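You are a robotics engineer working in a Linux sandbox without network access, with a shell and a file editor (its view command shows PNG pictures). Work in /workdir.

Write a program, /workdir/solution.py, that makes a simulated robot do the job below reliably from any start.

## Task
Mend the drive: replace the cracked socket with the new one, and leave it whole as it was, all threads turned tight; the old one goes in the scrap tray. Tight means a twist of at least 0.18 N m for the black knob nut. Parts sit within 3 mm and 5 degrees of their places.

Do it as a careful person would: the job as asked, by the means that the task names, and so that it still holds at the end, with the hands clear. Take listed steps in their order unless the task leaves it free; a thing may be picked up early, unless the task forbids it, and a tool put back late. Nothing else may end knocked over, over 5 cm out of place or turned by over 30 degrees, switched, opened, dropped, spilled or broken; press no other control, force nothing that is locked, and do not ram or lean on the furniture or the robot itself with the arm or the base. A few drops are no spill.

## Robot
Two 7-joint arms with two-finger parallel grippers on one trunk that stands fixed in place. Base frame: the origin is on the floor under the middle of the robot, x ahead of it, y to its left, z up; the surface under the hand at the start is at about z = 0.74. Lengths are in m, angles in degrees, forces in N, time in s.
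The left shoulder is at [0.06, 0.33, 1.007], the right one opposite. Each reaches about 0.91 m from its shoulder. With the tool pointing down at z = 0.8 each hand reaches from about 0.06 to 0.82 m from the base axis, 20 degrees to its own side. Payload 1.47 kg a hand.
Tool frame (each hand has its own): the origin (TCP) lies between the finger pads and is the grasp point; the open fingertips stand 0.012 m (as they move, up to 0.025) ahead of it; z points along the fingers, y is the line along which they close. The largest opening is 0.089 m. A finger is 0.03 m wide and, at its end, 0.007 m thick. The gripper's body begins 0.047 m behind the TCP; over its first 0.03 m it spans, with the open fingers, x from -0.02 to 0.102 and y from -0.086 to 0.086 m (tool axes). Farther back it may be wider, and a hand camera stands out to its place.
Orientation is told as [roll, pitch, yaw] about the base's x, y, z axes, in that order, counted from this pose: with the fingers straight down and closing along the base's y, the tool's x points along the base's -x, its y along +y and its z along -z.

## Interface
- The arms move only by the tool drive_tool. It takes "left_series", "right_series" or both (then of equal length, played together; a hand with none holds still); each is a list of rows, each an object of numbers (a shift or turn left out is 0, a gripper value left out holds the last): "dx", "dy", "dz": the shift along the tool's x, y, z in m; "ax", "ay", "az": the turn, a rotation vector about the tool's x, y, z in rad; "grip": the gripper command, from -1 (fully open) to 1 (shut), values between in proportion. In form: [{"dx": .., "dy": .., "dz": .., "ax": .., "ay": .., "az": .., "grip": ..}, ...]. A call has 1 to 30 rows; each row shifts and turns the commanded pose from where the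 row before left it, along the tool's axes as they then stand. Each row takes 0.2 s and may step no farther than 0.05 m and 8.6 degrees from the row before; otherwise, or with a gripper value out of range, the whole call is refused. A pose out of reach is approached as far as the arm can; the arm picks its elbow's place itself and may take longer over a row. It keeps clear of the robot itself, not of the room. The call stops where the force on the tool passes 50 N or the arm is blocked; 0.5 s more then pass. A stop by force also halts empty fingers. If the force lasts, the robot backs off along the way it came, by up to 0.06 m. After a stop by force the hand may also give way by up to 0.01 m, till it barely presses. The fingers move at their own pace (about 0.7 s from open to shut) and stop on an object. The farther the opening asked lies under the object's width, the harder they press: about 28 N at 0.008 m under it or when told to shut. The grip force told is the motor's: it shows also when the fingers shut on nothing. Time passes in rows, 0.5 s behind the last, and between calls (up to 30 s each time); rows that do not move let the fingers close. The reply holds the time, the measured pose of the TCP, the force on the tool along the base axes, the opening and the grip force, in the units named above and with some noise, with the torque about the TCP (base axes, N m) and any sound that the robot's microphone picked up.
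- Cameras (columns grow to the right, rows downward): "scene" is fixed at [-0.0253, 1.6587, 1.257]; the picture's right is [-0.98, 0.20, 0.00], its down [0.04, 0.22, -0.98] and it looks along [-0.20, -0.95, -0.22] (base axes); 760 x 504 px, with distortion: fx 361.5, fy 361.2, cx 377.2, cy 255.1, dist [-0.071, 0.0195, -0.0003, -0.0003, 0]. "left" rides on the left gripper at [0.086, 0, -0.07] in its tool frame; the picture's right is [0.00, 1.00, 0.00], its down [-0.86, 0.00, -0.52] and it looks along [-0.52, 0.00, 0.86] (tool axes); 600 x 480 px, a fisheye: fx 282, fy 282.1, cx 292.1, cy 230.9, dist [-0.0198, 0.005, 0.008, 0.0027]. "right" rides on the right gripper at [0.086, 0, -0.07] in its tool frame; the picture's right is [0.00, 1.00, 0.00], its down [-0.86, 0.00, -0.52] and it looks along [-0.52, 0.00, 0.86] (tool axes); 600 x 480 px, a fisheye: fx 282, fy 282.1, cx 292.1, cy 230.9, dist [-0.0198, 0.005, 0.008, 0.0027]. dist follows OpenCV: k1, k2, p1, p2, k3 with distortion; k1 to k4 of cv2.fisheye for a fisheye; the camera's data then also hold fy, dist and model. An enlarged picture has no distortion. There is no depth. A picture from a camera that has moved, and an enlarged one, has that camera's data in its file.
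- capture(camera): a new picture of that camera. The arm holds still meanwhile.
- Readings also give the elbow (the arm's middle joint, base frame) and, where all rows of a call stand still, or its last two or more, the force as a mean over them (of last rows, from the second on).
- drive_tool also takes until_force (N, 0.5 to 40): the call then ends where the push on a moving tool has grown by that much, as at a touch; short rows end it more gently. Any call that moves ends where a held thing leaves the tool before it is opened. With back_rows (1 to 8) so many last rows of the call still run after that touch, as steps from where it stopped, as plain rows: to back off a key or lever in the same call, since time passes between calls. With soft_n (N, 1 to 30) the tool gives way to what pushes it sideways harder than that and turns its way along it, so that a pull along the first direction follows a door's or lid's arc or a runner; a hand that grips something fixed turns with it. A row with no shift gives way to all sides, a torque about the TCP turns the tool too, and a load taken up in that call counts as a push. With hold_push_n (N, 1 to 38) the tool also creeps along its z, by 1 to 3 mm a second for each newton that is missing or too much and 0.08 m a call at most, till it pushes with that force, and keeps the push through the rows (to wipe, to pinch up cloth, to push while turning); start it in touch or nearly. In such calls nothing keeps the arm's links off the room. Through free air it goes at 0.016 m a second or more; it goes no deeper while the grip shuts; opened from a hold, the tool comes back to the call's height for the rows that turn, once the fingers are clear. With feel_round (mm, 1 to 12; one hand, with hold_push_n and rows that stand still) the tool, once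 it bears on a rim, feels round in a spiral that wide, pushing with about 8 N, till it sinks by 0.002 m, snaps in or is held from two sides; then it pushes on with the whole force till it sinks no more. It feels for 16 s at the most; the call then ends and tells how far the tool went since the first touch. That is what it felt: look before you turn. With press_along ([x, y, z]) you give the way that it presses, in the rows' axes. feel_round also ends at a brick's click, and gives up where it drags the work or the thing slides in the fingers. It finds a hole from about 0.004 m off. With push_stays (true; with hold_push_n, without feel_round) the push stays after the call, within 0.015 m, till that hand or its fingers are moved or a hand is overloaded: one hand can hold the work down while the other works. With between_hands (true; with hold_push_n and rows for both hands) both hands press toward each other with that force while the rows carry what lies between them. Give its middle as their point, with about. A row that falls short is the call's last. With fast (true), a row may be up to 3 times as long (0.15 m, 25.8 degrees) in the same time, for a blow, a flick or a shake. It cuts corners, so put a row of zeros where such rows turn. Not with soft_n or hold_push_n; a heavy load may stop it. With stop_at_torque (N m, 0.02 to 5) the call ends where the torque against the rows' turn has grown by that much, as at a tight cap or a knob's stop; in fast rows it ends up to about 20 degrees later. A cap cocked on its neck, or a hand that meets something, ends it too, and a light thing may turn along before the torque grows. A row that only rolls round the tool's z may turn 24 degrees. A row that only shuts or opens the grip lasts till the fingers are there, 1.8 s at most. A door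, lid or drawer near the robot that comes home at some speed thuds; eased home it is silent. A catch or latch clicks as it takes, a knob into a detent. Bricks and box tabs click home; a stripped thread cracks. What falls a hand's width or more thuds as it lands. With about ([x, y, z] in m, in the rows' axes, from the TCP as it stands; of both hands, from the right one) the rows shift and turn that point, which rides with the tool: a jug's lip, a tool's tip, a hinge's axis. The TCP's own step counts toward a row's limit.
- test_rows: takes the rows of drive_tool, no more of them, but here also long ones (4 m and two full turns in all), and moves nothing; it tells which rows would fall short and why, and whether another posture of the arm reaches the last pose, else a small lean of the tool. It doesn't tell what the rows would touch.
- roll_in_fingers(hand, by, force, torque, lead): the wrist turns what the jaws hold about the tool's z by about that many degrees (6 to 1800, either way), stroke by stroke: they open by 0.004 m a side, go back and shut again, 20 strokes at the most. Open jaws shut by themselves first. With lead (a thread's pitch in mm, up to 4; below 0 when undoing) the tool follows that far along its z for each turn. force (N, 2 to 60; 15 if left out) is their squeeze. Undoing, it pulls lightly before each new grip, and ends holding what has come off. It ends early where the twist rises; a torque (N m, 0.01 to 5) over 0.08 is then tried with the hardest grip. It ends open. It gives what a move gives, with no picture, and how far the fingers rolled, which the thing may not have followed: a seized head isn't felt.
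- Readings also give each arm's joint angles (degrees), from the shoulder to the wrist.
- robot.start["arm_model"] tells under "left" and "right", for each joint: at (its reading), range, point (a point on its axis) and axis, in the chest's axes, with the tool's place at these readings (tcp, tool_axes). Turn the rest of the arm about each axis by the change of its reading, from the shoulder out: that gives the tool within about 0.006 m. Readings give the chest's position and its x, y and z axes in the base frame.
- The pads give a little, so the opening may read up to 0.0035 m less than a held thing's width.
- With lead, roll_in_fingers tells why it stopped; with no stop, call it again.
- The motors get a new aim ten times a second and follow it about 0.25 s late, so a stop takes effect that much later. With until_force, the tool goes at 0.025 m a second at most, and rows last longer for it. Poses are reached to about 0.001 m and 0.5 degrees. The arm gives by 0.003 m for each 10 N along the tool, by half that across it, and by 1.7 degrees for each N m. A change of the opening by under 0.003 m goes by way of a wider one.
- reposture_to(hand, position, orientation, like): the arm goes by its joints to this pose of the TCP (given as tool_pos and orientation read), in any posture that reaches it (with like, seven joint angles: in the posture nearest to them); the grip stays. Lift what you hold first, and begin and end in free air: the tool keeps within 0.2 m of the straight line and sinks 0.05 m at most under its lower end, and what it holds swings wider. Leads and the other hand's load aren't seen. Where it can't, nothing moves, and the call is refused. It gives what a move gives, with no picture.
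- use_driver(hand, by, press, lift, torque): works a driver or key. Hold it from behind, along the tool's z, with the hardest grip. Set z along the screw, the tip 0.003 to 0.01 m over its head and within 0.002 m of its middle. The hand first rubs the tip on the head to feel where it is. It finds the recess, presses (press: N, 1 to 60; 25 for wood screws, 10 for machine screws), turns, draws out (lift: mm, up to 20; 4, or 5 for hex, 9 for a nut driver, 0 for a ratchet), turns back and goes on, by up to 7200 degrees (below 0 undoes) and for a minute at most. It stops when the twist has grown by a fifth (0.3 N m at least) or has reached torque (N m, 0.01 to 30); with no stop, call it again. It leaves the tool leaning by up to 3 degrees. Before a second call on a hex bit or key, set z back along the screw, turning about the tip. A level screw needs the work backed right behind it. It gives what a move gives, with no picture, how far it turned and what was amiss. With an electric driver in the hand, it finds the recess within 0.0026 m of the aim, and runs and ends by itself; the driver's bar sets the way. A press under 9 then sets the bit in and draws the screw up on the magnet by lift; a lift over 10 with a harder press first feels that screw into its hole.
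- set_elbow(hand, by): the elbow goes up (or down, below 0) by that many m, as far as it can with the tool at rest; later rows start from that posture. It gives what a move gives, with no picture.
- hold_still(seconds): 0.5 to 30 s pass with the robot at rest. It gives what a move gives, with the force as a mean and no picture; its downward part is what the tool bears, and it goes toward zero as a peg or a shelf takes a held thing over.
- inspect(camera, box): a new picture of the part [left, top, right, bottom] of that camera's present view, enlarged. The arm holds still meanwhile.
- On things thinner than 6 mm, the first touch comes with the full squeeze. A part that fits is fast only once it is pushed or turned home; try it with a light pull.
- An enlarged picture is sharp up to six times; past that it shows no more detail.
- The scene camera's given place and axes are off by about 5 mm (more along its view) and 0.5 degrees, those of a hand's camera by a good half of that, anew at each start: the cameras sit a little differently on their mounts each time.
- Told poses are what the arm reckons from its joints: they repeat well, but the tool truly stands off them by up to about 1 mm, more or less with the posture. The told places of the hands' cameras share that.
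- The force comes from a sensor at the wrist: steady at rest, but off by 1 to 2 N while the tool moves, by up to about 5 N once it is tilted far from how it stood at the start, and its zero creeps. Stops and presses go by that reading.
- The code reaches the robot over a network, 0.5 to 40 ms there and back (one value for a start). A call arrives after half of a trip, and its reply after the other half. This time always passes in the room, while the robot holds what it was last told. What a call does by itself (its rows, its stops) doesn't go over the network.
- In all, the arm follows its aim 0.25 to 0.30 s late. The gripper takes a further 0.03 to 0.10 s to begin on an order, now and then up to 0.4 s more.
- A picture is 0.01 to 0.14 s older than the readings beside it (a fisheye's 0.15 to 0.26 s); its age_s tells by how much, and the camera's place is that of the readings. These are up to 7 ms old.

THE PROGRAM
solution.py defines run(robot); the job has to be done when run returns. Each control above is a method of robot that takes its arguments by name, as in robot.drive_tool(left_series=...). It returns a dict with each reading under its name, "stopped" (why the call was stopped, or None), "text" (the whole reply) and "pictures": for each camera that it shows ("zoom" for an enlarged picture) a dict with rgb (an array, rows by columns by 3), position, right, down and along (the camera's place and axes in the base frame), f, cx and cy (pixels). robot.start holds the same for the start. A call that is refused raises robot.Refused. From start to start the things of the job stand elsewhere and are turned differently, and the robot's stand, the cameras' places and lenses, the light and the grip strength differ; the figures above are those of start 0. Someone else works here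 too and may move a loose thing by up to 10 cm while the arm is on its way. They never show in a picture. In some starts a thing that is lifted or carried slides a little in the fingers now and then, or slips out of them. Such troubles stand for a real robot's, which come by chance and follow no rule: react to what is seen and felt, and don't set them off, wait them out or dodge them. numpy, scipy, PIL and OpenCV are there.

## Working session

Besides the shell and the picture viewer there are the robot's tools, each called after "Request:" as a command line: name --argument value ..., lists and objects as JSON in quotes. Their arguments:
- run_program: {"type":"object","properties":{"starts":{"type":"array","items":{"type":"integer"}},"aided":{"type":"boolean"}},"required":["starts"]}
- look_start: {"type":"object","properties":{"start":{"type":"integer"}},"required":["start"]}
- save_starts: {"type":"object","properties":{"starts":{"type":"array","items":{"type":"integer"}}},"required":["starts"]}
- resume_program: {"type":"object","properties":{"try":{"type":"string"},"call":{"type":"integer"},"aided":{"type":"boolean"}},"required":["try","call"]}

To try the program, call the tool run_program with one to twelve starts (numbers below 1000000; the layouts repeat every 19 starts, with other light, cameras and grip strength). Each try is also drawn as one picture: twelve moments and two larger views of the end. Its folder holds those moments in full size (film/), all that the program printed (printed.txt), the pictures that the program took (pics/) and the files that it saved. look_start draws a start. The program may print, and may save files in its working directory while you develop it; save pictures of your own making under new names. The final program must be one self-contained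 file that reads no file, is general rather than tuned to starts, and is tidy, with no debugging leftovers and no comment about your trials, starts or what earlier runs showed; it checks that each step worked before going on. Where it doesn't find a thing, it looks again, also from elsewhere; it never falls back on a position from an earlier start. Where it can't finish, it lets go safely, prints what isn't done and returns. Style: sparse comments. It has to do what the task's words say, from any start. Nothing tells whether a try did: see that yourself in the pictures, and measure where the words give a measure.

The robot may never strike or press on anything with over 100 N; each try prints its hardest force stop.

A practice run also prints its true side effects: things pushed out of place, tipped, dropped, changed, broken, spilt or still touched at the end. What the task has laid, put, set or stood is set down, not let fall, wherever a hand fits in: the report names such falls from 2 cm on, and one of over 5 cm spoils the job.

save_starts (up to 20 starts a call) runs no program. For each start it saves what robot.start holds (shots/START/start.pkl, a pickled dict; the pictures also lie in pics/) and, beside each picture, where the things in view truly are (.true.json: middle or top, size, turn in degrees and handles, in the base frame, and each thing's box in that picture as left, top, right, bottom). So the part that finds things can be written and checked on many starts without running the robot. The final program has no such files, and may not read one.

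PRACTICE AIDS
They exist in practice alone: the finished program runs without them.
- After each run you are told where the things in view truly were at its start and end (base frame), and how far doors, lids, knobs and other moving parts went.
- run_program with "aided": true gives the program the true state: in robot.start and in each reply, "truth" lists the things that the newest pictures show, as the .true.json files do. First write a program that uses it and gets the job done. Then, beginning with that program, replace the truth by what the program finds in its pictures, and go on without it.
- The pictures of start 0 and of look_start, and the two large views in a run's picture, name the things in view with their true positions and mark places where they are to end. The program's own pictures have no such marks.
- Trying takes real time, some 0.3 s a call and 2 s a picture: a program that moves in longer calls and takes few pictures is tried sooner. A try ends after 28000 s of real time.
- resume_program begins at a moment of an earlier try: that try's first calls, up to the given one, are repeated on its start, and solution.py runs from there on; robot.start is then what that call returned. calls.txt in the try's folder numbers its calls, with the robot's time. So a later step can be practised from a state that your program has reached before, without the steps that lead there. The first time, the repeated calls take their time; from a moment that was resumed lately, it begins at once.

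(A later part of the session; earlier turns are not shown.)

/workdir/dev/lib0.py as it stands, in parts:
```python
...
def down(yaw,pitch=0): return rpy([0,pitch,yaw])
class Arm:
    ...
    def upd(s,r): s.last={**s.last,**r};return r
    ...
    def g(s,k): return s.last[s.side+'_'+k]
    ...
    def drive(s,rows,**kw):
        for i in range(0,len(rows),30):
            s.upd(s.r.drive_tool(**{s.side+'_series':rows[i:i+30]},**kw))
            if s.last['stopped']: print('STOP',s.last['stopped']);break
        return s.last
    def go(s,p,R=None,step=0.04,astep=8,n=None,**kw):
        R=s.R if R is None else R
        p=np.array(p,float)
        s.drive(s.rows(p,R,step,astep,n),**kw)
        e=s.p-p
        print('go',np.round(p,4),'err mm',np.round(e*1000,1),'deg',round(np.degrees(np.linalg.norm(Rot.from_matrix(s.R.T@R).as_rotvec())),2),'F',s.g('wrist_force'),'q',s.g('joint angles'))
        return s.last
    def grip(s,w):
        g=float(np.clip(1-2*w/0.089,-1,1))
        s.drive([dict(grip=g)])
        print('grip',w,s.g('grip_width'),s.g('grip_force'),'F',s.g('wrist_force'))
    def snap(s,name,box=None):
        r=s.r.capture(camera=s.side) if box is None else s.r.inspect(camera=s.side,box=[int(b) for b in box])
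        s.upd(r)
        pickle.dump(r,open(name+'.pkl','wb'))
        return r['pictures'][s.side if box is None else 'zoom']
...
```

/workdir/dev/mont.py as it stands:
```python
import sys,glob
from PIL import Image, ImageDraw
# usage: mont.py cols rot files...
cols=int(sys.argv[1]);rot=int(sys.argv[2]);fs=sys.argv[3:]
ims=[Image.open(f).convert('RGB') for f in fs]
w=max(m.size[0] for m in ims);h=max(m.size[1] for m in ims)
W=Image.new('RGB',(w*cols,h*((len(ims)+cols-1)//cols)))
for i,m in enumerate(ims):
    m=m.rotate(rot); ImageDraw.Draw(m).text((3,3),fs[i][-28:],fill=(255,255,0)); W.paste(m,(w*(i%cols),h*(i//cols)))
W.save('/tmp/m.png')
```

View /tmp/m1.png

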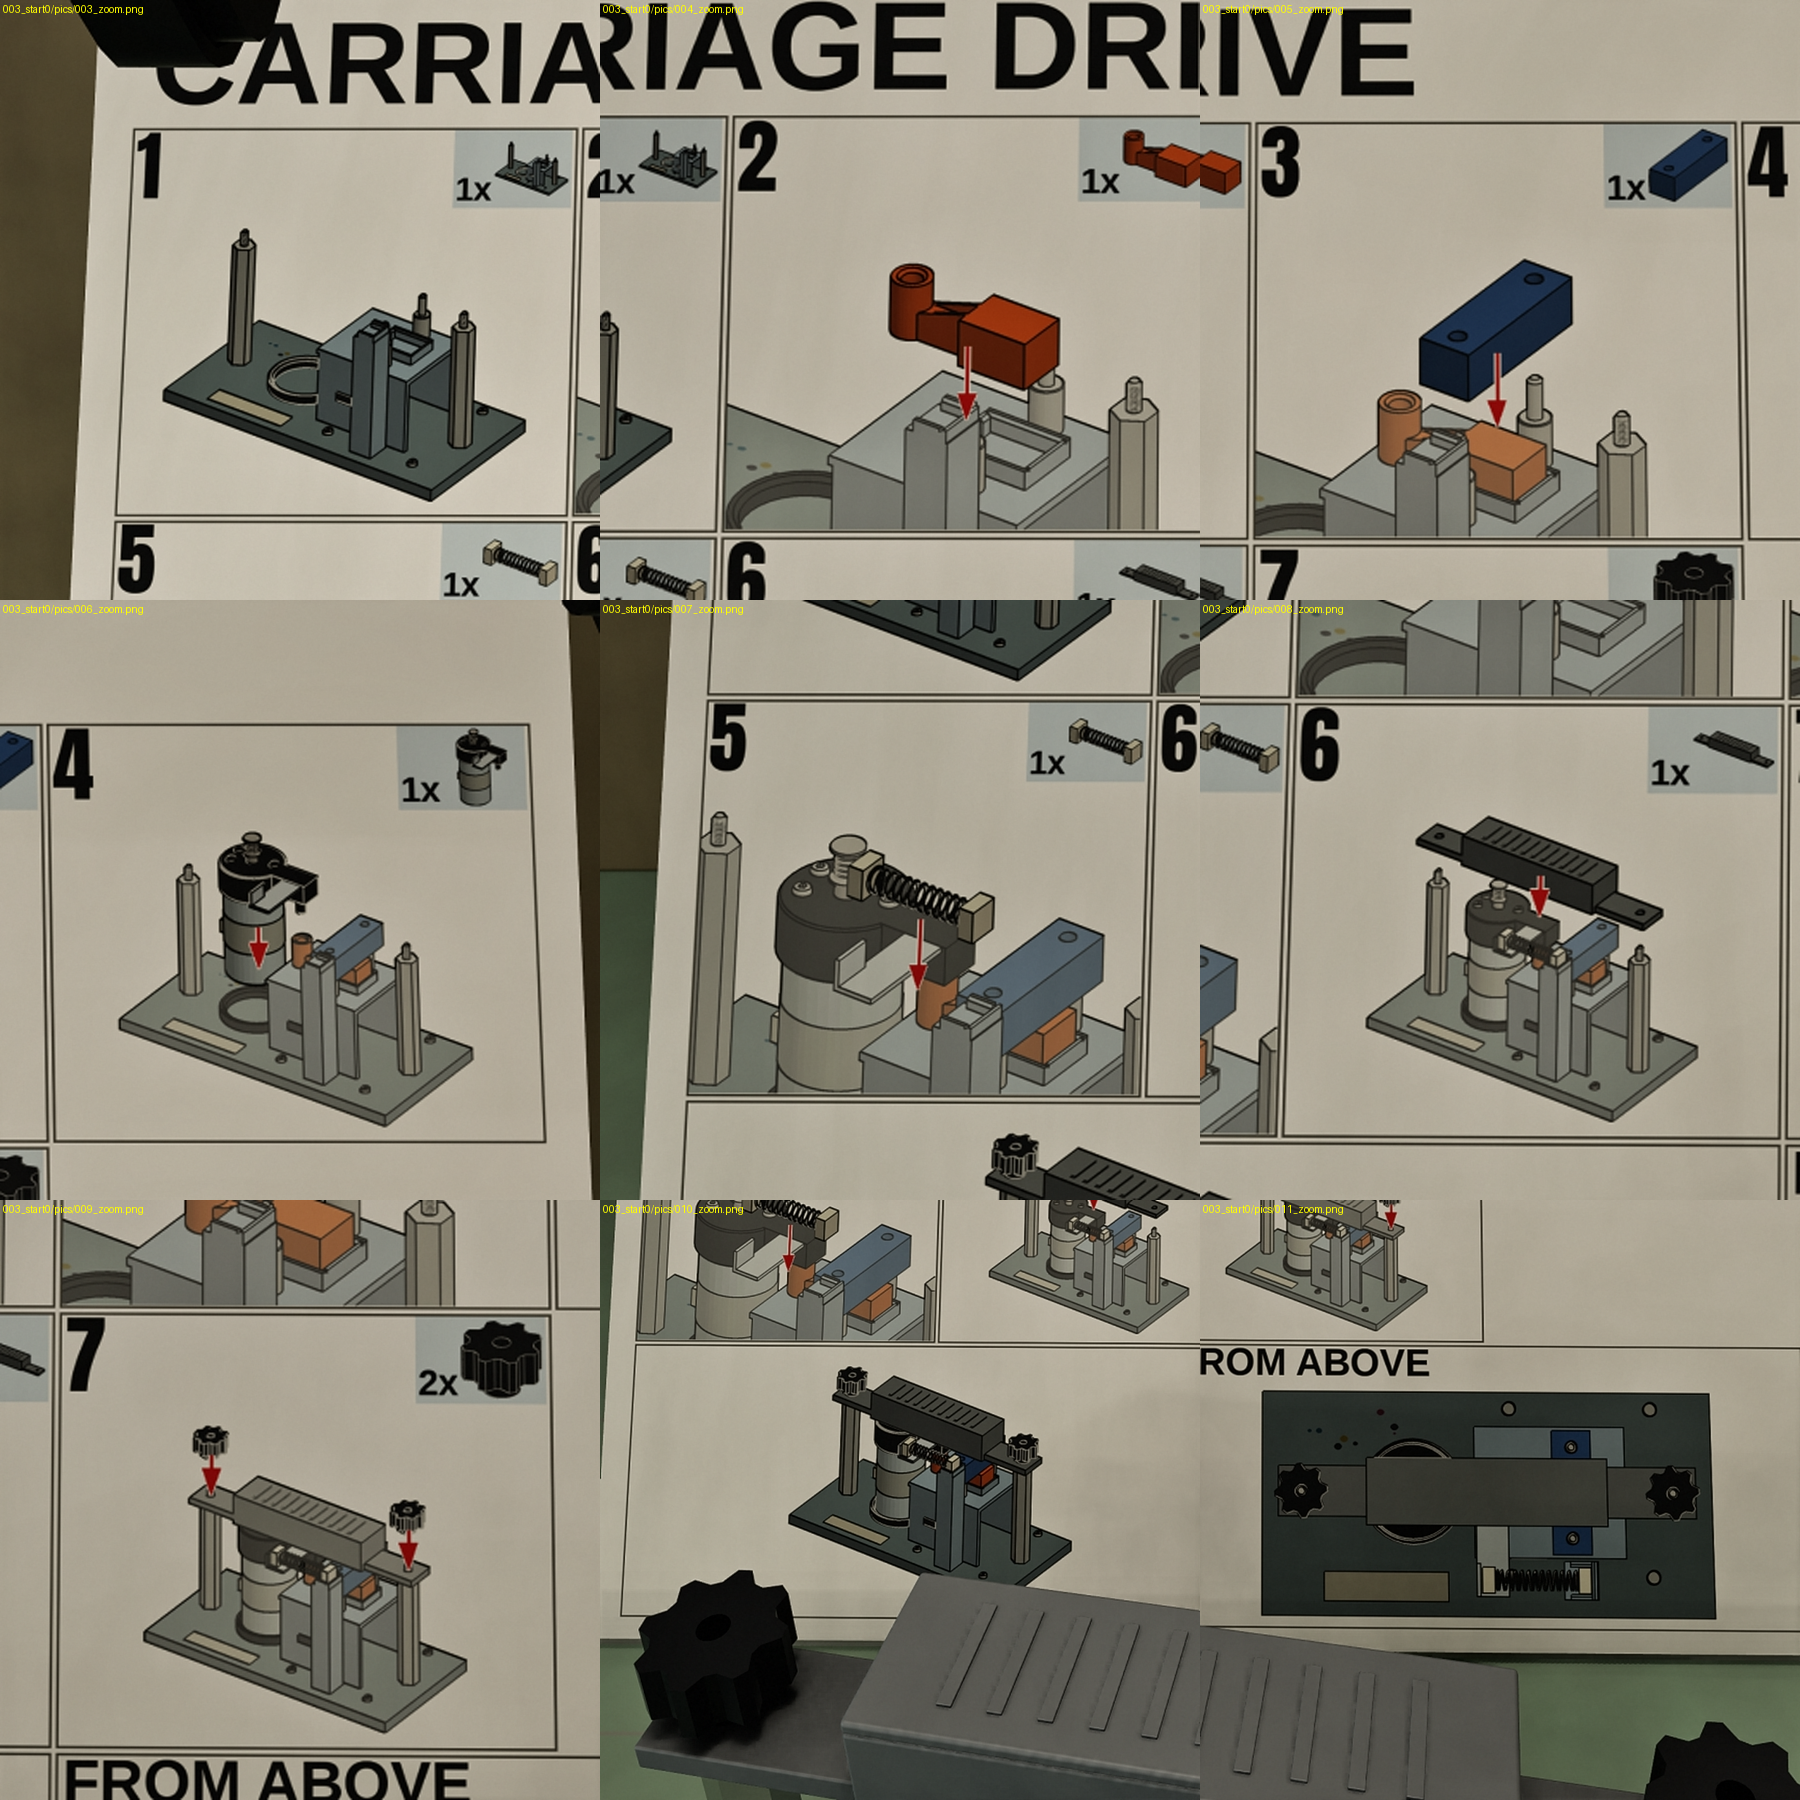

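View /tmp/m.png

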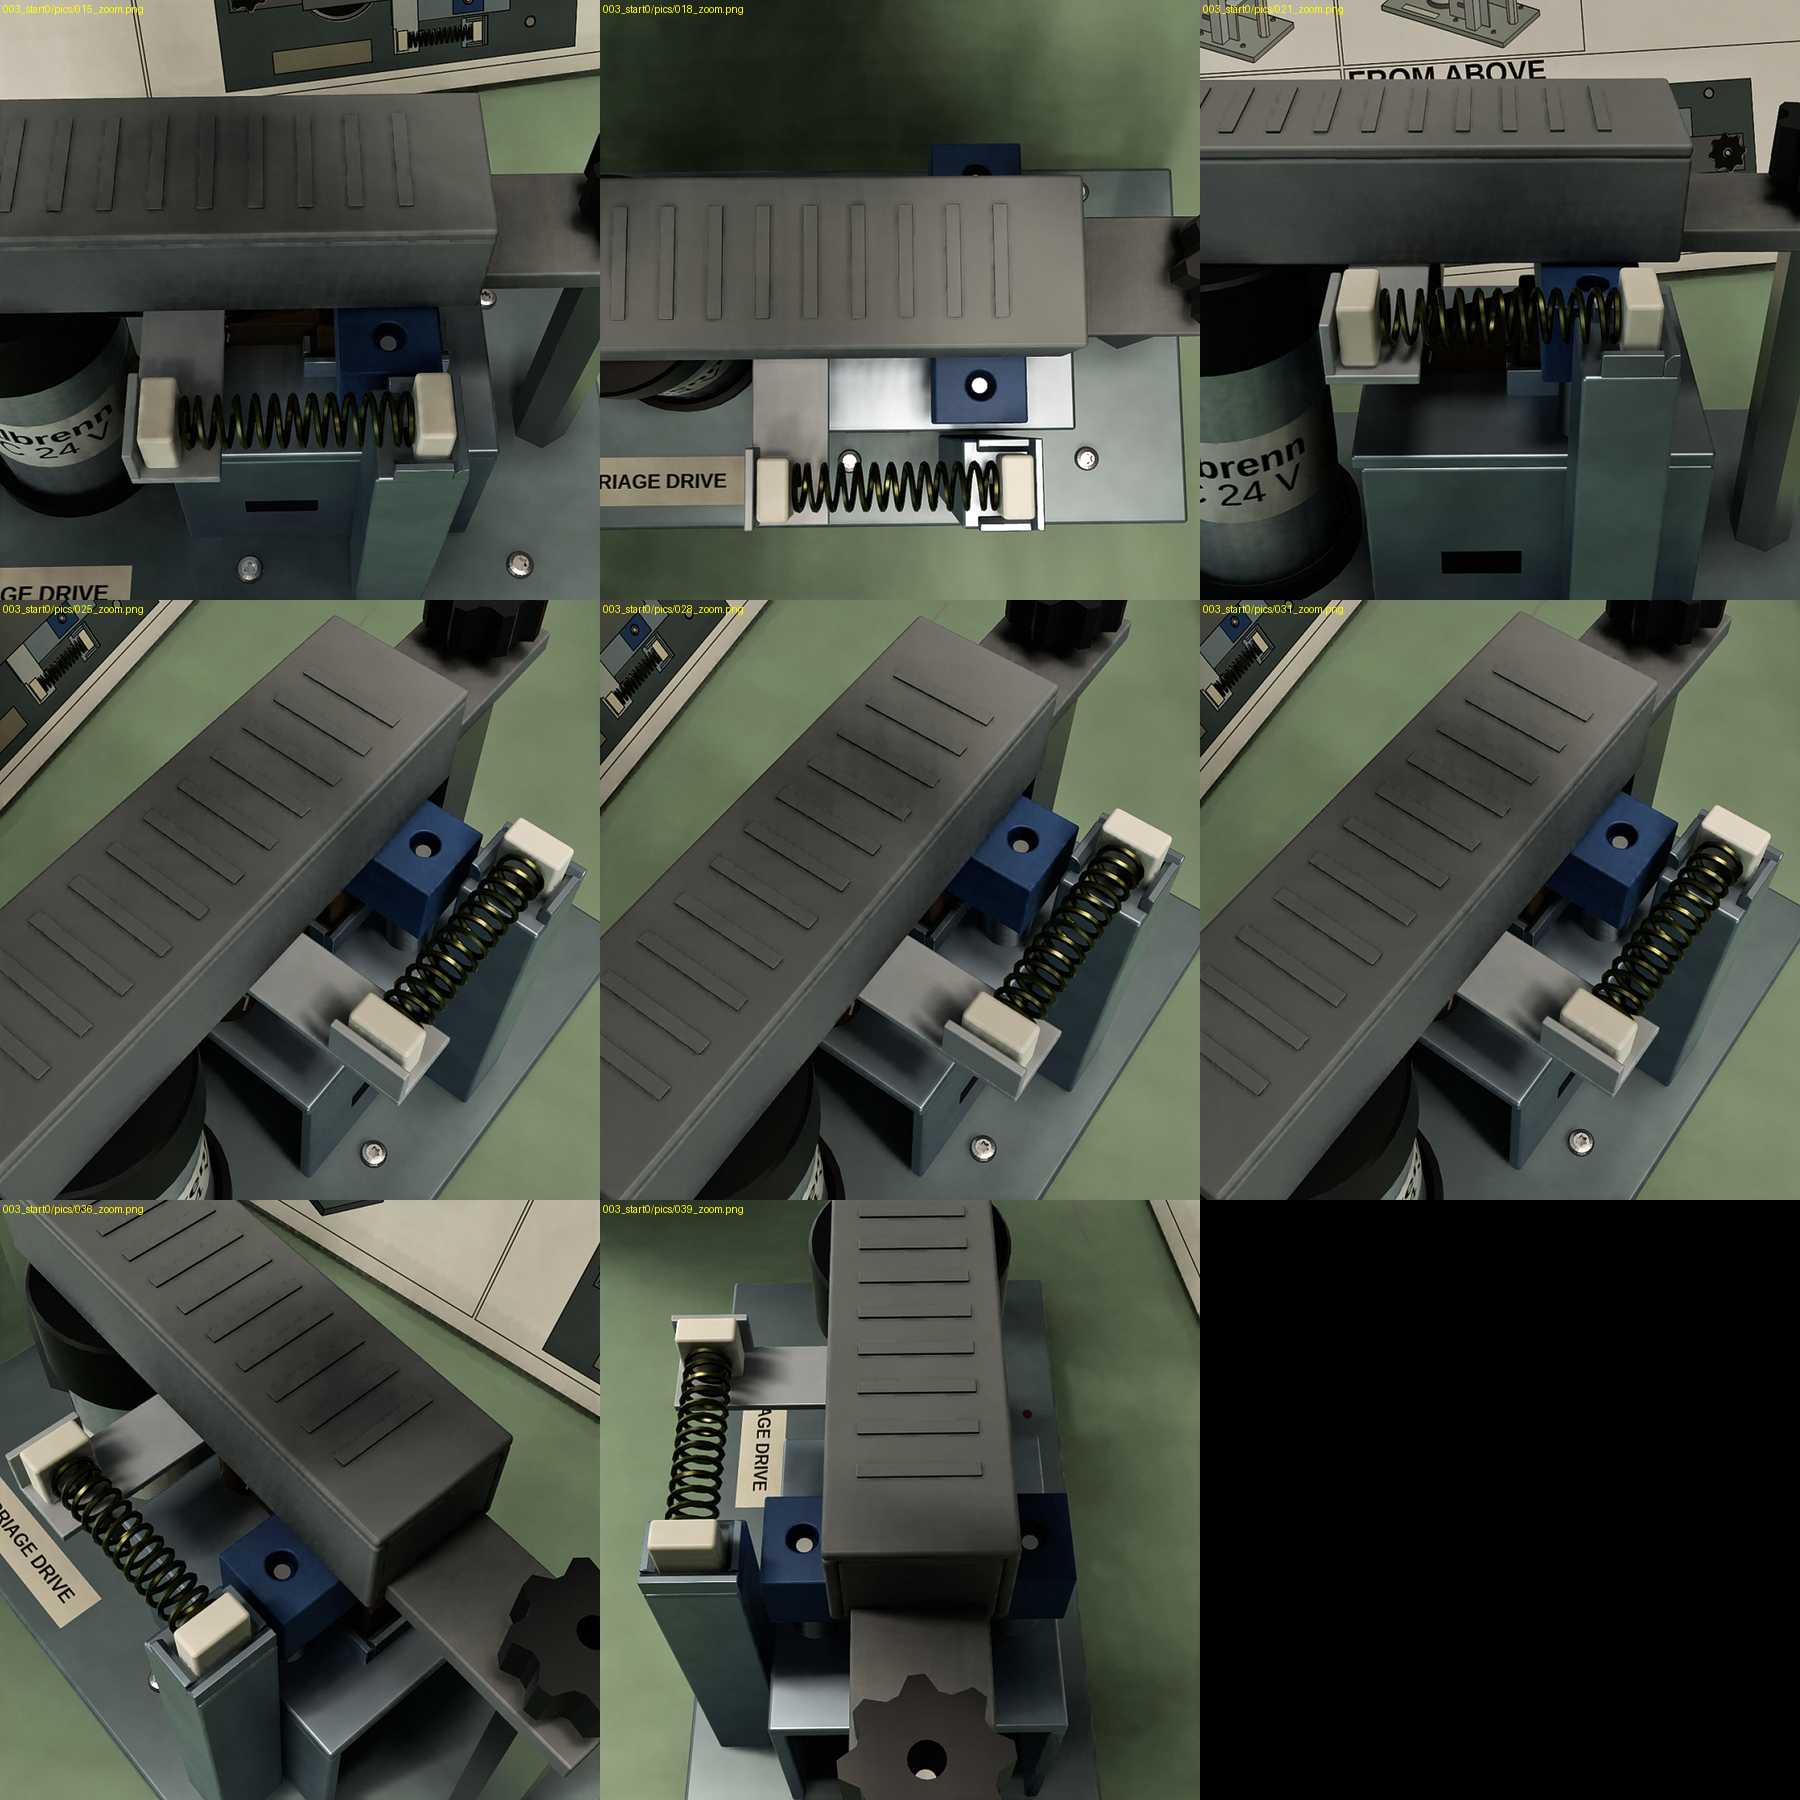

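```bash
cd /workdir; cat > dev/kin.py <<'EOF'
import numpy as np, pickle
from scipy.spatial.transform import Rotation as Rot
class Kin:
    def __init__(s,m,chest=(0,0,1.007)):
        s.at=np.radians(m['at']);s.P=np.array(m['point'])+chest;s.A=np.array(m['axis']);s.A/=np.linalg.norm(s.A,axis=1)[:,None]
        s.tcp=np.array(m['tcp'])+chest;s.R=np.array(m['tool_axes']).T;s.lim=np.radians(m['range'])
    def fk(s,q):
        R=np.eye(3);t=np.zeros(3);P=[];A=[]
        for i in range(7):
            P.append(R@s.P[i]+t);A.append(R@s.A[i])
            Q=Rot.from_rotvec(s.A[i]*(q[i]-s.at[i])).as_matrix()
            t=t+R@(s.P[i]-Q@s.P[i]);R=R@Q
        return R@s.tcp+t,R@s.R,np.array(P),np.array(A)
EOF
python3 - <<'EOF'
import sys;sys.path.insert(0,'dev')
from kin import *
import json
np.set_printoptions(precision=4,suppress=True)
d=pickle.load(open('shots/0/start.pkl','rb'))
for side in ['left','right']:
    k=Kin(d['arm_model'][side])
    p,R,P,A=k.fk(np.zeros(7));print(p,R,P,A,sep='\n')
for s in range(19):
    T={}
    for c in ['left','right','scene']:
        for t in json.load(open(f'shots/{s}/pics/000_{c}.true.json'))['things']:
            if 'centre' in t: T[(t['name'],tuple(t['centre']))]=t
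    o=[]
    for t in sorted(T.values(),key=lambda t:t['name']):
        if t['name'] in('black knob nut','cracked socket','keeper block','new socket','scrap tray'):
            c=np.array(t['centre']);o.append('%s %.3f/%.3f'%(t['name'][:5],np.hypot(c[0]-.06,c[1]-.33),np.hypot(c[0]-.06,c[1]+.33)))
    print(s,*o)
EOF
```

```text
[-0.0408  0.33    1.8892]
[[-1.      0.0001  0.0001]
 [-0.0001 -1.     -0.0001]
 [ 0.0001 -0.0001  1.    ]]
[[ 0.06    0.33    1.007 ]
 [ 0.06    0.33    1.007 ]
 [ 0.06    0.33    1.3001]
 [ 0.1125  0.33    1.3   ]
 [ 0.0351  0.33    1.6425]
 [ 0.0351  0.33    1.6425]
 [-0.0409  0.33    1.7394]]
[[ 0.      0.     -1.    ]
 [-0.      1.      0.    ]
 [ 0.      0.     -1.    ]
 [-0.      1.      0.0001]
 [-0.0001  0.0001 -1.    ]
 [-0.0001  1.      0.0001]
 [-0.0001  0.0001 -1.    ]]
[-0.041  -0.3301  1.8894]
[[-1.     -0.0001  0.0001]
 [ 0.0001 -1.     -0.0001]
 [ 0.0001 -0.0001  1.    ]]
[[ 0.06   -0.33    1.007 ]
 [ 0.06   -0.33    1.007 ]
 [ 0.06   -0.3299  1.3   ]
 [ 0.1125 -0.33    1.3   ]
 [ 0.035  -0.33    1.6425]
 [ 0.035  -0.33    1.6425]
 [-0.041  -0.3301  1.7396]]
[[ 0.      0.      1.    ]
 [ 0.      1.      0.    ]
 [ 0.0001  0.      1.    ]
 [-0.      1.      0.    ]
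 [-0.     -0.      1.    ]
 [-0.      1.      0.0001]
 [ 0.0001 -0.0001  1.    ]]
0 black 0.538/0.762 black 0.586/0.601 crack 0.560/0.656 keepe 0.566/0.641 new s 0.416/0.476 scrap 0.620/0.439
1 black 0.554/0.845 black 0.449/0.635 crack 0.480/0.711 keepe 0.471/0.692 new s 0.663/0.715 scrap 0.613/0.476
2 black 0.537/0.790 black 0.631/0.677 crack 0.590/0.713 keepe 0.599/0.703 new s 0.436/0.556 scrap 0.741/0.504
3 black 0.492/0.749 black 0.539/0.579 crack 0.513/0.637 keepe 0.518/0.622 new s 0.679/0.522 scrap 0.819/0.476
4 black 0.493/0.781 black 0.571/0.645 crack 0.534/0.690 keepe 0.542/0.678 new s 0.471/0.485 scrap 0.650/0.576
5 black 0.562/0.686 black 0.667/0.568 crack 0.623/0.604 keepe 0.633/0.595 new s 0.690/0.426 scrap 0.872/0.458
6 black 0.626/0.812 black 0.709/0.703 crack 0.673/0.737 keepe 0.681/0.728 new s 0.468/0.727
7 black 0.618/0.823 black 0.472/0.620 crack 0.520/0.693 keepe 0.508/0.675 new s 0.675/0.404
8 black 0.480/0.801 black 0.657/0.813 crack 0.591/0.802 keepe 0.607/0.804 new s 0.639/0.574
9 black 0.585/0.889 black 0.538/0.693 crack 0.546/0.763 keepe 0.542/0.745 new s 0.686/0.487 scrap 0.561/0.563
10 black 0.507/0.805 black 0.578/0.670 crack 0.544/0.714 keepe 0.551/0.703 new s 0.431/0.612 scrap 0.615/0.586
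11 black 0.579/0.756 black 0.732/0.722 crack 0.674/0.727 keepe 0.688/0.726 new s 0.575/0.498 scrap 0.777/0.530
12 black 0.562/0.779 black 0.527/0.577 crack 0.530/0.648 keepe 0.528/0.632 new s 0.665/0.543
13 black 0.650/0.835 black 0.651/0.662 crack 0.642/0.721 keepe 0.643/0.707 new s 0.731/0.500
14 black 0.584/0.822 black 0.642/0.686 crack 0.614/0.731 keepe 0.620/0.719 new s 0.446/0.603 scrap 0.827/0.571
15 black 0.617/0.865 black 0.549/0.660 crack 0.566/0.733 keepe 0.561/0.716 new s 0.647/0.607 scrap 0.762/0.502
16 black 0.546/0.789 black 0.487/0.581 crack 0.499/0.656 keepe 0.496/0.638 new s 0.670/0.614
17 black 0.510/0.692 black 0.719/0.820 crack 0.645/0.770 keepe 0.663/0.782 new s 0.799/0.643
18 black 0.647/0.848 black 0.586/0.646 crack 0.600/0.718 keepe 0.596/0.701 new s 0.760/0.723 scrap 0.676/0.545
```

```bash
cd /workdir; cat > dev/e2.py <<'EOF'
def run(robot):
    L=Arm(robot,'left');Rr=Arm(robot,'right')
    L.go([0.35,0.35,0.85],down(0))
    for i in range(3):
        L.upd(robot.hold_still(seconds=0.5));print(L.last['t'],L.p,L.g('orientation'),L.g('wrist_force'))
    for i in range(3):
        L.drive([dict(dz=0.0)]);print(L.last['t'],L.p,L.g('orientation'),L.g('wrist_force'))
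    for i in range(4):
        L.drive([dict(dy=0.01)]);print(L.last['t'],L.p,L.g('orientation'),L.g('wrist_force'))
    for i in range(3):
        L.drive([dict(dy=-0.04)]*3);print(L.last['t'],L.p,L.g('orientation'),L.g('wrist_force'))
        L.drive([dict(dy=0.04)]*3);print(L.last['t'],L.p,L.g('orientation'),L.g('wrist_force'))
    for i in range(3):
        L.drive([dict(dy=-0.04)]*3+[{},{}]);print(L.last['t'],L.p,L.g('orientation'),L.g('wrist_force'))
        L.drive([dict(dy=0.04)]*3+[{},{}]);print(L.last['t'],L.p,L.g('orientation'),L.g('wrist_force'))
    for w in [0.089,0.075,0.06,0.045,0.03,0.015,0.0]:
        L.go([0.35,0.35,0.775],down(0))
        L.grip(w)
        L.snap('f%d'%(w*1000))
        L.snap('fz%d'%(w*1000),[152,190,432,470])
        L.drive([dict(dz=0.001)]*30,until_force=3)
        print(L.p,L.g('wrist_force'),L.g('grip_width'))
        L.upd(robot.hold_still(seconds=0.5));print(L.p,L.g('wrist_force'))
    print(L.last['text'])
    L.go([0.35,0.35,0.95],down(0))
    print(robot.test_rows(left_series=[dict(dx=-0.2),dict(dx=-0.2),dict(dx=-0.03)]))
    print(robot.test_rows(left_series=[dict(az=0.5),dict(az=1.0)]))
EOF
cat dev/lib0.py dev/e2.py > solution.py
```

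```text
(no output)
```

Request:
run_program --starts '[0]' --aided true

```text
start 0: the program ran to its end; ended at 73 s after 68 calls; force stops 0; side effects: none; picture: runs/004_start0/film.png
truly, at the start (base frame, m): drive frame middle [0.564, 0.118, 0.805], turned -100.0 degrees; new socket middle [0.359, 0.041, 0.752], turned -84.0 degrees; keeper block middle [0.562, 0.069, 0.846], turned -100.0 degrees; drive motor middle [0.56, 0.147, 0.816], turned -100.0 degrees; pulley guard middle [0.57, 0.117, 0.872], turned -100.0 degrees; tension spring pack middle [0.518, 0.098, 0.864], turned -100.0 degrees; black knob nut middle [0.587, 0.22, 0.873], turned -100.0 degrees; black knob nut middle [0.553, 0.013, 0.873], turned -100.0 degrees; cracked socket middle [0.565, 0.088, 0.828], turned -100.0 degrees; scrap tray top [0.458, -0.145, 0.744], turned -58.0 degrees; scrap tray middle [0.458, -0.145, 0.752], turned -60.0 degrees
truly, at the end (base frame, m): drive frame middle [0.564, 0.118, 0.805], turned -100.0 degrees; new socket middle [0.359, 0.041, 0.752], turned -84.0 degrees; keeper block middle [0.562, 0.069, 0.846], turned -100.0 degrees; drive motor middle [0.56, 0.147, 0.816], turned -100.0 degrees; pulley guard middle [0.57, 0.117, 0.872], turned -100.0 degrees; tension spring pack middle [0.518, 0.098, 0.864], turned -100.0 degrees; black knob nut middle [0.587, 0.22, 0.873], turned -100.0 degrees; black knob nut middle [0.553, 0.013, 0.873], turned -100.0 degrees; cracked socket middle [0.565, 0.088, 0.828], turned -100.0 degrees; scrap tray top [0.458, -0.145, 0.744], turned -58.0 degrees; scrap tray middle [0.458, -0.145, 0.752], turned -60.0 degrees
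 0.883]}, {'name': 'black knob nut', 'centre': [0.553, 0.013, 0.873], 'size': [0.03, 0.03, 0.02], 'yaw': -100.0, 'tilt': 0, 'foot_top_z': [0.863, 0.883]}, {'name': 'cracked socket', 'centre': [0.565, 0.088, 0.828], 'size': [0.067, 0.022, 0.024], 'yaw': -100.0, 'tilt': 0, 'foot_top_z': [0.816, 0.84]}, {'name': 'scrap tray', 'top': [0.458, -0.145, 0.744], 'size': [0.128, 0.098], 'yaw': -58.0}, {'name': 'scrap tray', 'centre': [0.458, -0.145, 0.752], 'size': [0.14, 0.11, 0.025], 'yaw': -60.0, 'tilt': 0, 'foot_top_z': [0.74, 0.765]}], 'pictures': {}}
{'stopped': None, 'text': 'left hand would fall short: row 2 (row 2: joint 2, 7 at its end (1 is at the shoulder); short by 0.001 m and 20.0 degrees; another posture of the arm reaches the last pose)', 'left hand would fall short': 'row 2 (row 2: joint 2, 7 at its end (1 is at the shoulder); short by 0.001 m and 20.0 degrees; another posture of the arm reaches the last pose)', 'truth': [{'name': 'drive frame', 'centre': [0.564, 0.118, 0.805], 'size': [0.254, 0.123, 0.13], 'yaw': -100.0, 'tilt': 0, 'foot_top_z': [0.74, 0.87]}, {'name': 'new socket', 'centre': [0.359, 0.041, 0.752], 'size': [0.067, 0.022, 0.024], 'yaw': -84.0, 'tilt': 0, 'foot_top_z': [0.74, 0.764]}, {'name': 'keeper block', 'centre': [0.562, 0.069, 0.846], 'size': [0.022, 0.068, 0.02], 'yaw': -100.0, 'tilt': 0, 'foot_top_z': [0.836, 0.857]}, {'name': 'drive motor', 'centre': [0.56, 0.147, 0.816], 'size': [0.085, 0.084, 0.128], 'yaw': -100.0, 'tilt': 0, 'foot_top_z': [0.752, 0.88]}, {'name': 'pulley guard', 'centre': [0.57, 0.117, 0.872], 'size': [0.236, 0.037, 0.029], 'yaw': -100.0, 'tilt': 0, 'foot_top_z': [0.857, 0.886]}, {'name': 'tension spring pack', 'centre': [0.518, 0.098, 0.864], 'size': [0.061, 0.014, 0.014], 'yaw': -100.0, 'tilt': 0, 'foot_top_z': [0.857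, 0.871]}, {'name': 'black knob nut', 'centre': [0.587, 0.22, 0.873], 'size': [0.03, 0.03, 0.02], 'yaw': -100.0, 'tilt': 0, 'foot_top_z': [0.863, 0.883]}, {'name': 'black knob nut', 'centre': [0.553, 0.013, 0.873], 'size': [0.03, 0.03, 0.02], 'yaw': -100.0, 'tilt': 0, 'foot_top_z': [0.863, 0.883]}, {'name': 'cracked socket', 'centre': [0.565, 0.088, 0.828], 'size': [0.067, 0.022, 0.024], 'yaw': -100.0, 'tilt': 0, 'foot_top_z': [0.816, 0.84]}, {'name': 'scrap tray', 'top': [0.458, -0.145, 0.744], 'size': [0.128, 0.098], 'yaw': -58.0}, {'name': 'scrap tray', 'centre': [0.458, -0.145, 0.752], 'size': [0.14, 0.11, 0.025], 'yaw': -60.0, 'tilt': 0, 'foot_top_z': [0.74, 0.765]}], 'pictures': {}}
```

```bash
cd /workdir; cut -c1-260 runs/004_start0/printed.txt | grep -v "^right\|^chest\|^go"
```

```text
3.1 [0.35   0.3496 0.8502] [0.0, -0.1, -0.1] [-0.3, 0.1, 0.0]
4.1 [0.35   0.3496 0.8502] [0.0, -0.1, -0.1] [-0.4, 0.1, 0.0]
5.1 [0.35   0.3496 0.8502] [0.0, -0.1, -0.1] [-0.5, 0.0, -0.1]
5.9 [0.35   0.3496 0.8502] [0.0, -0.1, -0.1] [-0.5, 0.1, 0.0]
6.6 [0.35   0.3496 0.8502] [0.0, -0.1, -0.1] [-0.4, -0.1, -0.1]
7.3 [0.35   0.3496 0.8502] [0.0, -0.1, -0.1] [-0.6, 0.1, -0.2]
8.1 [0.3497 0.36   0.8502] [0.0, -0.1, -0.1] [-0.4, -0.2, 0.0]
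8.8 [0.3498 0.3702 0.8501] [0.0, -0.1, -0.1] [-0.2, 0.0, 0.0]
9.5 [0.3495 0.3804 0.85  ] [0.0, 0.0, -0.1] [-0.5, 0.2, 0.0]
10.2 [0.3495 0.3904 0.85  ] [0.0, -0.1, -0.1] [-0.7, -0.2, -0.1]
11.4 [0.3502 0.2702 0.8502] [0.3, 0.0, 0.0] [-0.1, 0.4, 0.2]
12.5 [0.3496 0.3904 0.8501] [-0.2, -0.1, -0.1] [-0.4, -0.4, 0.1]
13.6 [0.3494 0.2701 0.8506] [0.2, 0.0, 0.0] [-0.5, -0.2, 0.2]
14.8 [0.3492 0.3905 0.8501] [-0.2, -0.1, -0.1] [-0.5, 0.0, 0.0]
15.9 [0.3501 0.2701 0.8503] [0.3, 0.0, 0.0] [-0.2, 0.4, -0.1]
17.2 [0.3498 0.3902 0.8504] [-0.1, -0.1, 0.0] [-0.4, -0.3, 0.1]
18.7 [0.3496 0.2703 0.85  ] [0.1, -0.1, 0.0] [-0.5, -0.1, 0.3]
20.2 [0.35   0.3907 0.8502] [0.0, -0.1, -0.1] [-0.6, -0.3, -0.2]
21.8 [0.3501 0.2702 0.8502] [0.1, -0.1, -0.1] [-0.7, -0.3, 0.1]
23.3 [0.3498 0.3904 0.85  ] [0.0, -0.1, 0.0] [-0.4, 0.0, 0.2]
24.8 [0.3495 0.2704 0.8501] [0.1, -0.1, 0.0] [-0.5, -0.1, 0.1]
26.3 [0.3503 0.3905 0.8503] [0.0, -0.1, -0.1] [-0.4, -0.2, 0.0]
grip 0.089 0.0888 0.2 F [-0.5, 0.0, 0.0]
STOP stopped in row 25 (left hand): the force on the tool changed by as much as was asked; the commanded pose now lies on the row's line, as far along as the tool got
[0.3496 0.3499 0.7521] [-0.4, -0.3, 0.4] 0.0888
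[0.3495 0.3498 0.7521] [-0.6, -0.2, 0.4]
grip 0.075 0.0747 0.0 F [-0.3, -0.1, 0.1]
STOP stopped in row 20 (left hand): the force on the tool changed by as much as was asked; the commanded pose now lies on the row's line, as far along as the tool got
[0.3501 0.3498 0.7573] [-0.8, -0.4, 1.1] 0.0747
[0.3501 0.3498 0.7573] [-0.9, -0.5, 0.6]
grip 0.06 0.0599 0.0 F [-0.5, 0.2, 0.2]
STOP stopped in row 16 (left hand): the force on the tool changed by as much as was asked; the commanded pose now lies on the row's line, as far along as the tool got
[0.3505 0.35   0.761 ] [-0.4, 0.1, 0.0] 0.0599
[0.3504 0.3499 0.761 ] [-0.4, 0.1, 0.1]
grip 0.045 0.0448 0.1 F [-0.6, 0.1, 0.1]
STOP stopped in row 13 (left hand): the force on the tool changed by as much as was asked; the commanded pose now lies on the row's line, as far along as the tool got
[0.3501 0.3505 0.7635] [-0.7, -0.1, 0.1] 0.0448
[0.3501 0.3504 0.7635] [-0.6, 0.0, 0.2]
grip 0.03 0.03 0.0 F [-0.8, -0.2, 0.2]
STOP stopped in row 12 (left hand): the force on the tool changed by as much as was asked; the commanded pose now lies on the row's line, as far along as the tool got
[0.3493 0.3502 0.7649] [-0.5, 0.2, 0.8] 0.03
[0.3493 0.3502 0.7649] [-0.3, 0.4, 0.9]
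grip 0.015 0.0148 0.1 F [-0.5, 0.0, 0.1]
STOP stopped in row 12 (left hand): the force on the tool changed by as much as was asked; the commanded pose now lies on the row's line, as far along as the tool got
[0.3502 0.3494 0.7652] [-0.4, 0.1, 0.3] 0.0148
[0.3503 0.3494 0.7651] [-0.4, -0.2, 0.2]
grip 0.0 0.0 22.6 F [-0.9, 0.0, 0.3]
STOP stopped in row 12 (left hand): the force on the tool changed by as much as was asked; the commanded pose now lies on the row's line, as far along as the tool got
[0.3501 0.3503 0.7644] [-0.9, -0.1, 1.1] 0.0
[0.3501 0.3503 0.7644] [-0.6, 0.4, 0.9]
t: 71.1
left_tool_pos: [0.3501, 0.3503, 0.7644]
left_orientation: [0.0, -0.3, -0.1]
left_wrist_force: [-0.6, 0.4, 0.9]
left_mean force: [-0.68, 0.16, 0.94]
left_moment: [0.0, -0.08, -0.01]
left_grip_width: 0.0
left_grip_force: 22.7
left_joint angles: [71.8, -48.0, -88.9, 159.2, -71.5, 51.4, -135.1]
left_elbow: [0.042, 0.5522, 1.2042]
{'stopped': None, 'text': 'left hand would fall short: row 3 (row 3: the arm is stretched; short by 0.025 m and 0.0 degrees; no clear posture reaches the last pose from here; it does with the tool turned by [21.0, -21.0, 0.0] degrees about the base axes)', 'le
{'stopped': None, 'text': 'left hand would fall short: row 2 (row 2: joint 2, 7 at its end (1 is at the shoulder); short by 0.001 m and 20.0 degrees; another posture of the arm reaches the last pose)', 'left hand would fall short': 'row 2 (row 2: joint 2, 7 at
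```

```bash
cd /workdir; cat > dev/lib0.py <<'EOF'
import numpy as np, cv2, pickle
from scipy.spatial.transform import Rotation as Rot
np.set_printoptions(precision=4,suppress=True,linewidth=200)
R0=np.diag([-1.,1.,-1.])
LOG=open('log.txt','w')
def log(*a): print(*a,file=LOG,flush=True)
def Rz(d): return Rot.from_euler('z',d,degrees=True).as_matrix()
def rpy(o): return Rot.from_euler('xyz',o,degrees=True).as_matrix()@R0
def torpy(R): return Rot.from_matrix(R@R0.T).as_euler('xyz',degrees=True)
def down(yaw,pitch=0,roll=0): return rpy([roll,pitch,yaw])
def tip(w): return 0.0252-0.055+np.sqrt(0.055**2-((w-0.017)/2)**2)
class Arm:
    def __init__(s,robot,side):
        s.r=robot;s.side=side;s.last=robot.start;s.sync()
    def sync(s): s.cp,s.cR=s.p,s.R
    def upd(s,r): s.last={**s.last,**r};return r
    @property
    def p(s): return np.array(s.last[s.side+'_tool_pos'])
    @property
    def R(s): return rpy(s.last[s.side+'_orientation'])
    def g(s,k): return s.last[s.side+'_'+k]
    def st(s,tag=''):
        log(tag,'t',s.last['t'],'p',s.p,s.g('orientation'),'F',s.g('wrist_force'),'M',s.g('moment'),'w',s.g('grip_width'),s.g('grip_force'),'q',np.round(s.g('joint angles')).astype(int))
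    def extra(s):
        for l in s.last['text'].split('\n'):
            if not l.startswith(('left_','right_','chest','t:','left joints','right joints')): log('    |',l)
    def rows(s,p,R,step=0.04,astep=8,n=None):
        p0,Ra=s.cp,s.cR
        rv=Rot.from_matrix(Ra.T@R).as_rotvec()
        n=n or max(1,int(np.ceil(max(np.linalg.norm(p-p0)/step,np.degrees(np.linalg.norm(rv))/astep))))
        out=[]
        for i in range(n):
            Ri=Ra@Rot.from_rotvec(rv*i/n).as_matrix()
            d=Ri.T@(p-p0)/n
            out.append(dict(dx=d[0],dy=d[1],dz=d[2],ax=rv[0]/n,ay=rv[1]/n,az=rv[2]/n))
        return [{k:float(v) for k,v in r.items()} for r in out]
    def drive(s,rows,**kw):
        for i in range(0,len(rows),30):
            s.upd(s.r.drive_tool(**{s.side+'_series':rows[i:i+30]},**kw))
            s.extra()
            for r in rows[i:i+30]:
                s.cp=s.cp+s.cR@np.array([r.get(k,0) for k in('dx','dy','dz')]);s.cR=s.cR@Rot.from_rotvec([r.get(k,0) for k in('ax','ay','az')]).as_matrix()
            if s.last['stopped'] or 'soft_n' in kw or 'hold_push_n' in kw: s.sync()
            if s.last['stopped']: break
        return s.last
    def go(s,p,R=None,step=0.04,astep=8,n=None,**kw):
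        R=s.cR if R is None else R
        p=np.array(p,float)
        s.drive(s.rows(p,R,step,astep,n)+([] if kw else [{}]),**kw)
        s.st('go err '+str(np.round((s.p-p)*1000,1)))
        return s.last
    def by(s,d,**kw): return s.go(s.cp+np.array(d),**kw)
    def grip(s,w):
        g=float(np.clip(1-2*w/0.089,-1,1))
        s.drive([dict(grip=g)])
        s.st('grip %.3f'%w)
    def roll(s,**kw):
        s.upd(s.r.roll_in_fingers(hand=s.side,**kw));s.extra();s.sync();s.st('roll '+str(kw))
    def snap(s,name,box=None):
        r=s.r.capture(camera=s.side) if box is None else s.r.inspect(camera=s.side,box=[int(b) for b in box])
        s.upd(r)
        pickle.dump({**s.last,'side':s.side},open(name+'.pkl','wb'))
        return r['pictures'][s.side if box is None else 'zoom']
    def zoom(s,name,X,half=50):
        c=s.p+s.R@CAMP;v=s.R.T@(np.array(X)-c)
        x,y,z=v[1],v@[-0.8551,0,-0.5185],v@CAMA
        r=np.hypot(x,y);th=np.arctan2(r,z)
        u,w=292+282*th*x/r,231+282*th*y/r
        u=np.clip(u,half,600-half);w=np.clip(w,half,480-half)
        return s.snap(name,[u-half,w-half,u+half,w+half])
CAMP=np.array([0.086,0,-0.07]);CAMA=np.array([-0.5185,0,0.8551])
def look_pose(target,dist,yaw,pitch=0):
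    R=down(yaw,pitch)
    c=np.array(target)-R@CAMA*dist
    return c-R@CAMP,R
def truth(r,name):
    return [t for t in r['truth'] if t['name']==name and 'centre' in t]
def logtruth(r,*names):
    for t in r['truth']:
        if 'centre' in t and (not names or any(n in t['name'] for n in names)): log('   T',t['name'],t['centre'],t['size'],t['yaw'],t['tilt'])
DO=np.array([0.5700,0.1167,0.74]);DY=-99.5
def D(x,y,z): return DO+Rz(DY)@np.array([x,y,z])/1000
EOF
cat > dev/e3.py <<'EOF'
def run(robot):
    L=Arm(robot,'left');Rr=Arm(robot,'right')
    Rr.go([0.25,-0.45,1.1])
    L.last=Rr.last
    L.go(D(-105,0,230),down(80))
    L.grip(0.045)
    L.go(D(-105,0,128+25),step=0.01)
    L.zoom('a',D(-105,0,133),70)
    L.roll(by=-360,lead=-1.0,force=30,torque=1.0)
    L.zoom('b',D(-105,0,133),70);logtruth(L.last,'nut')
    L.roll(by=-1800,lead=-1.0,force=30)
    L.zoom('c',D(-105,0,133),70);logtruth(L.last,'nut')
EOF
cat dev/lib0.py dev/e3.py > solution.py
```

```text
(no output)
```

Request:
run_program --starts '[0]' --aided true

```text
start 0: the program ran to its end; ended at 96 s after 9 calls; force stops 0; side effects: dr guard is still touched; picture: runs/005_start0/film.png
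truly, at the start (base frame, m): drive frame middle [0.564, 0.118, 0.805], turned -100.0 degrees; new socket middle [0.359, 0.041, 0.752], turned -84.0 degrees; keeper block middle [0.562, 0.069, 0.846], turned -100.0 degrees; drive motor middle [0.56, 0.147, 0.816], turned -100.0 degrees; pulley guard middle [0.57, 0.117, 0.872], turned -100.0 degrees; tension spring pack middle [0.518, 0.098, 0.864], turned -100.0 degrees; black knob nut middle [0.587, 0.22, 0.873], turned -100.0 degrees; black knob nut middle [0.553, 0.013, 0.873], turned -100.0 degrees; cracked socket middle [0.565, 0.088, 0.828], turned -100.0 degrees; scrap tray top [0.458, -0.145, 0.744], turned -58.0 degrees; scrap tray middle [0.458, -0.145, 0.752], turned -60.0 degrees
truly, at the end (base frame, m): drive frame middle [0.564, 0.118, 0.805], turned -99.0 degrees; new socket middle [0.359, 0.041, 0.752], turned -84.0 degrees; keeper block middle [0.562, 0.07, 0.846], turned -99.0 degrees; drive motor middle [0.56, 0.147, 0.816], turned -99.0 degrees; pulley guard middle [0.57, 0.117, 0.872], turned -99.0 degrees; tension spring pack middle [0.518, 0.098, 0.864], turned -99.0 degrees; black knob nut middle [0.587, 0.22, 0.877], turned 0.0 degrees; black knob nut middle [0.553, 0.013, 0.873], turned -99.0 degrees; cracked socket middle [0.565, 0.088, 0.828], turned -99.0 degrees; scrap tray top [0.458, -0.145, 0.744], turned -58.0 degrees; drive leaflet middle [0.8, 0.12, 0.873], turned -91.0 degrees; scrap tray middle [0.458, -0.145, 0.752], turned -60.0 degrees
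```

```bash
cd /workdir; cat runs/005_start0/log.txt runs/005_start0/calls.txt; python3 dev/mont.py 3 180 runs/005_start0/pics/*zoom.png
```

```text
go err [-0.6  0.   0.1] t 2.6 p [ 0.2494 -0.45    1.1001] [0.1, 0.0, -0.1] F [0.1, 0.2, -0.1] M [-0.04, 0.01, 0.0] w 0.0888 0.1 q [  44  -70  -31  130  -32  114 -161]
go err [ 0.4  0.1 -0.3] t 5.5 p [0.5877 0.2204 0.9697] [-0.1, -0.3, 80.0] F [-0.4, -0.1, 0.0] M [0.02, -0.05, 0.0] w 0.0888 0.0 q [  69   29  -70   99   28   72 -107]
grip 0.045 t 6.6 p [0.5876 0.2203 0.9698] [-0.2, 0.0, 80.1] F [-0.5, -0.1, -0.1] M [0.01, -0.08, 0.0] w 0.0451 0.1 q [  69   29  -70   99   28   72 -107]
go err [ 0.1  0.3 -0.1] t 8.9 p [0.5874 0.2206 0.8929] [0.0, -0.1, 80.1] F [-0.2, -0.1, 0.1] M [0.01, -0.04, 0.0] w 0.0451 0.0 q [  66   33  -64  106   34   63 -111]
    | fingers rolled: -360.0
    | strokes: 3
roll {'by': -360, 'lead': -1.0, 'force': 30, 'torque': 1.0} t 33.9 p [0.5873 0.2195 0.8929] [-0.1, -0.3, -100.0] F [-0.4, 0.0, 0.2] M [-0.01, -0.07, 0.0] w 0.0448 0.1 q [ 71  41 -73 105  43  68  63]
   T black knob nut [0.587, 0.22, 0.874] [0.03, 0.03, 0.02] -99.0 0
   T black knob nut [0.553, 0.013, 0.873] [0.03, 0.03, 0.02] -99.0 0
    | fingers rolled: -820.0
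    | strokes: 6
roll {'by': -1800, 'lead': -1.0, 'force': 30} t 95.9 p [0.5877 0.2206 0.896 ] [0.4, -0.2, -0.1] F [-0.2, 0.2, 0.2] M [-0.01, -0.05, 0.0] w 0.0448 0.1 q [ 58  26 -52 106  23  59 176]
   T black knob nut [0.587, 0.22, 0.877] [0.03, 0.03, 0.02] 0.0 0
   T black knob nut [0.553, 0.013, 0.873] [0.03, 0.03, 0.02] -99.0 0
1 2.6 s drive_tool
2 5.5 s drive_tool
3 6.6 s drive_tool
4 8.9 s drive_tool
5 9.0 s inspect
6 33.9 s roll_in_fingers
7 33.9 s inspect
8 95.9 s roll_in_fingers
9 95.9 s inspect
```

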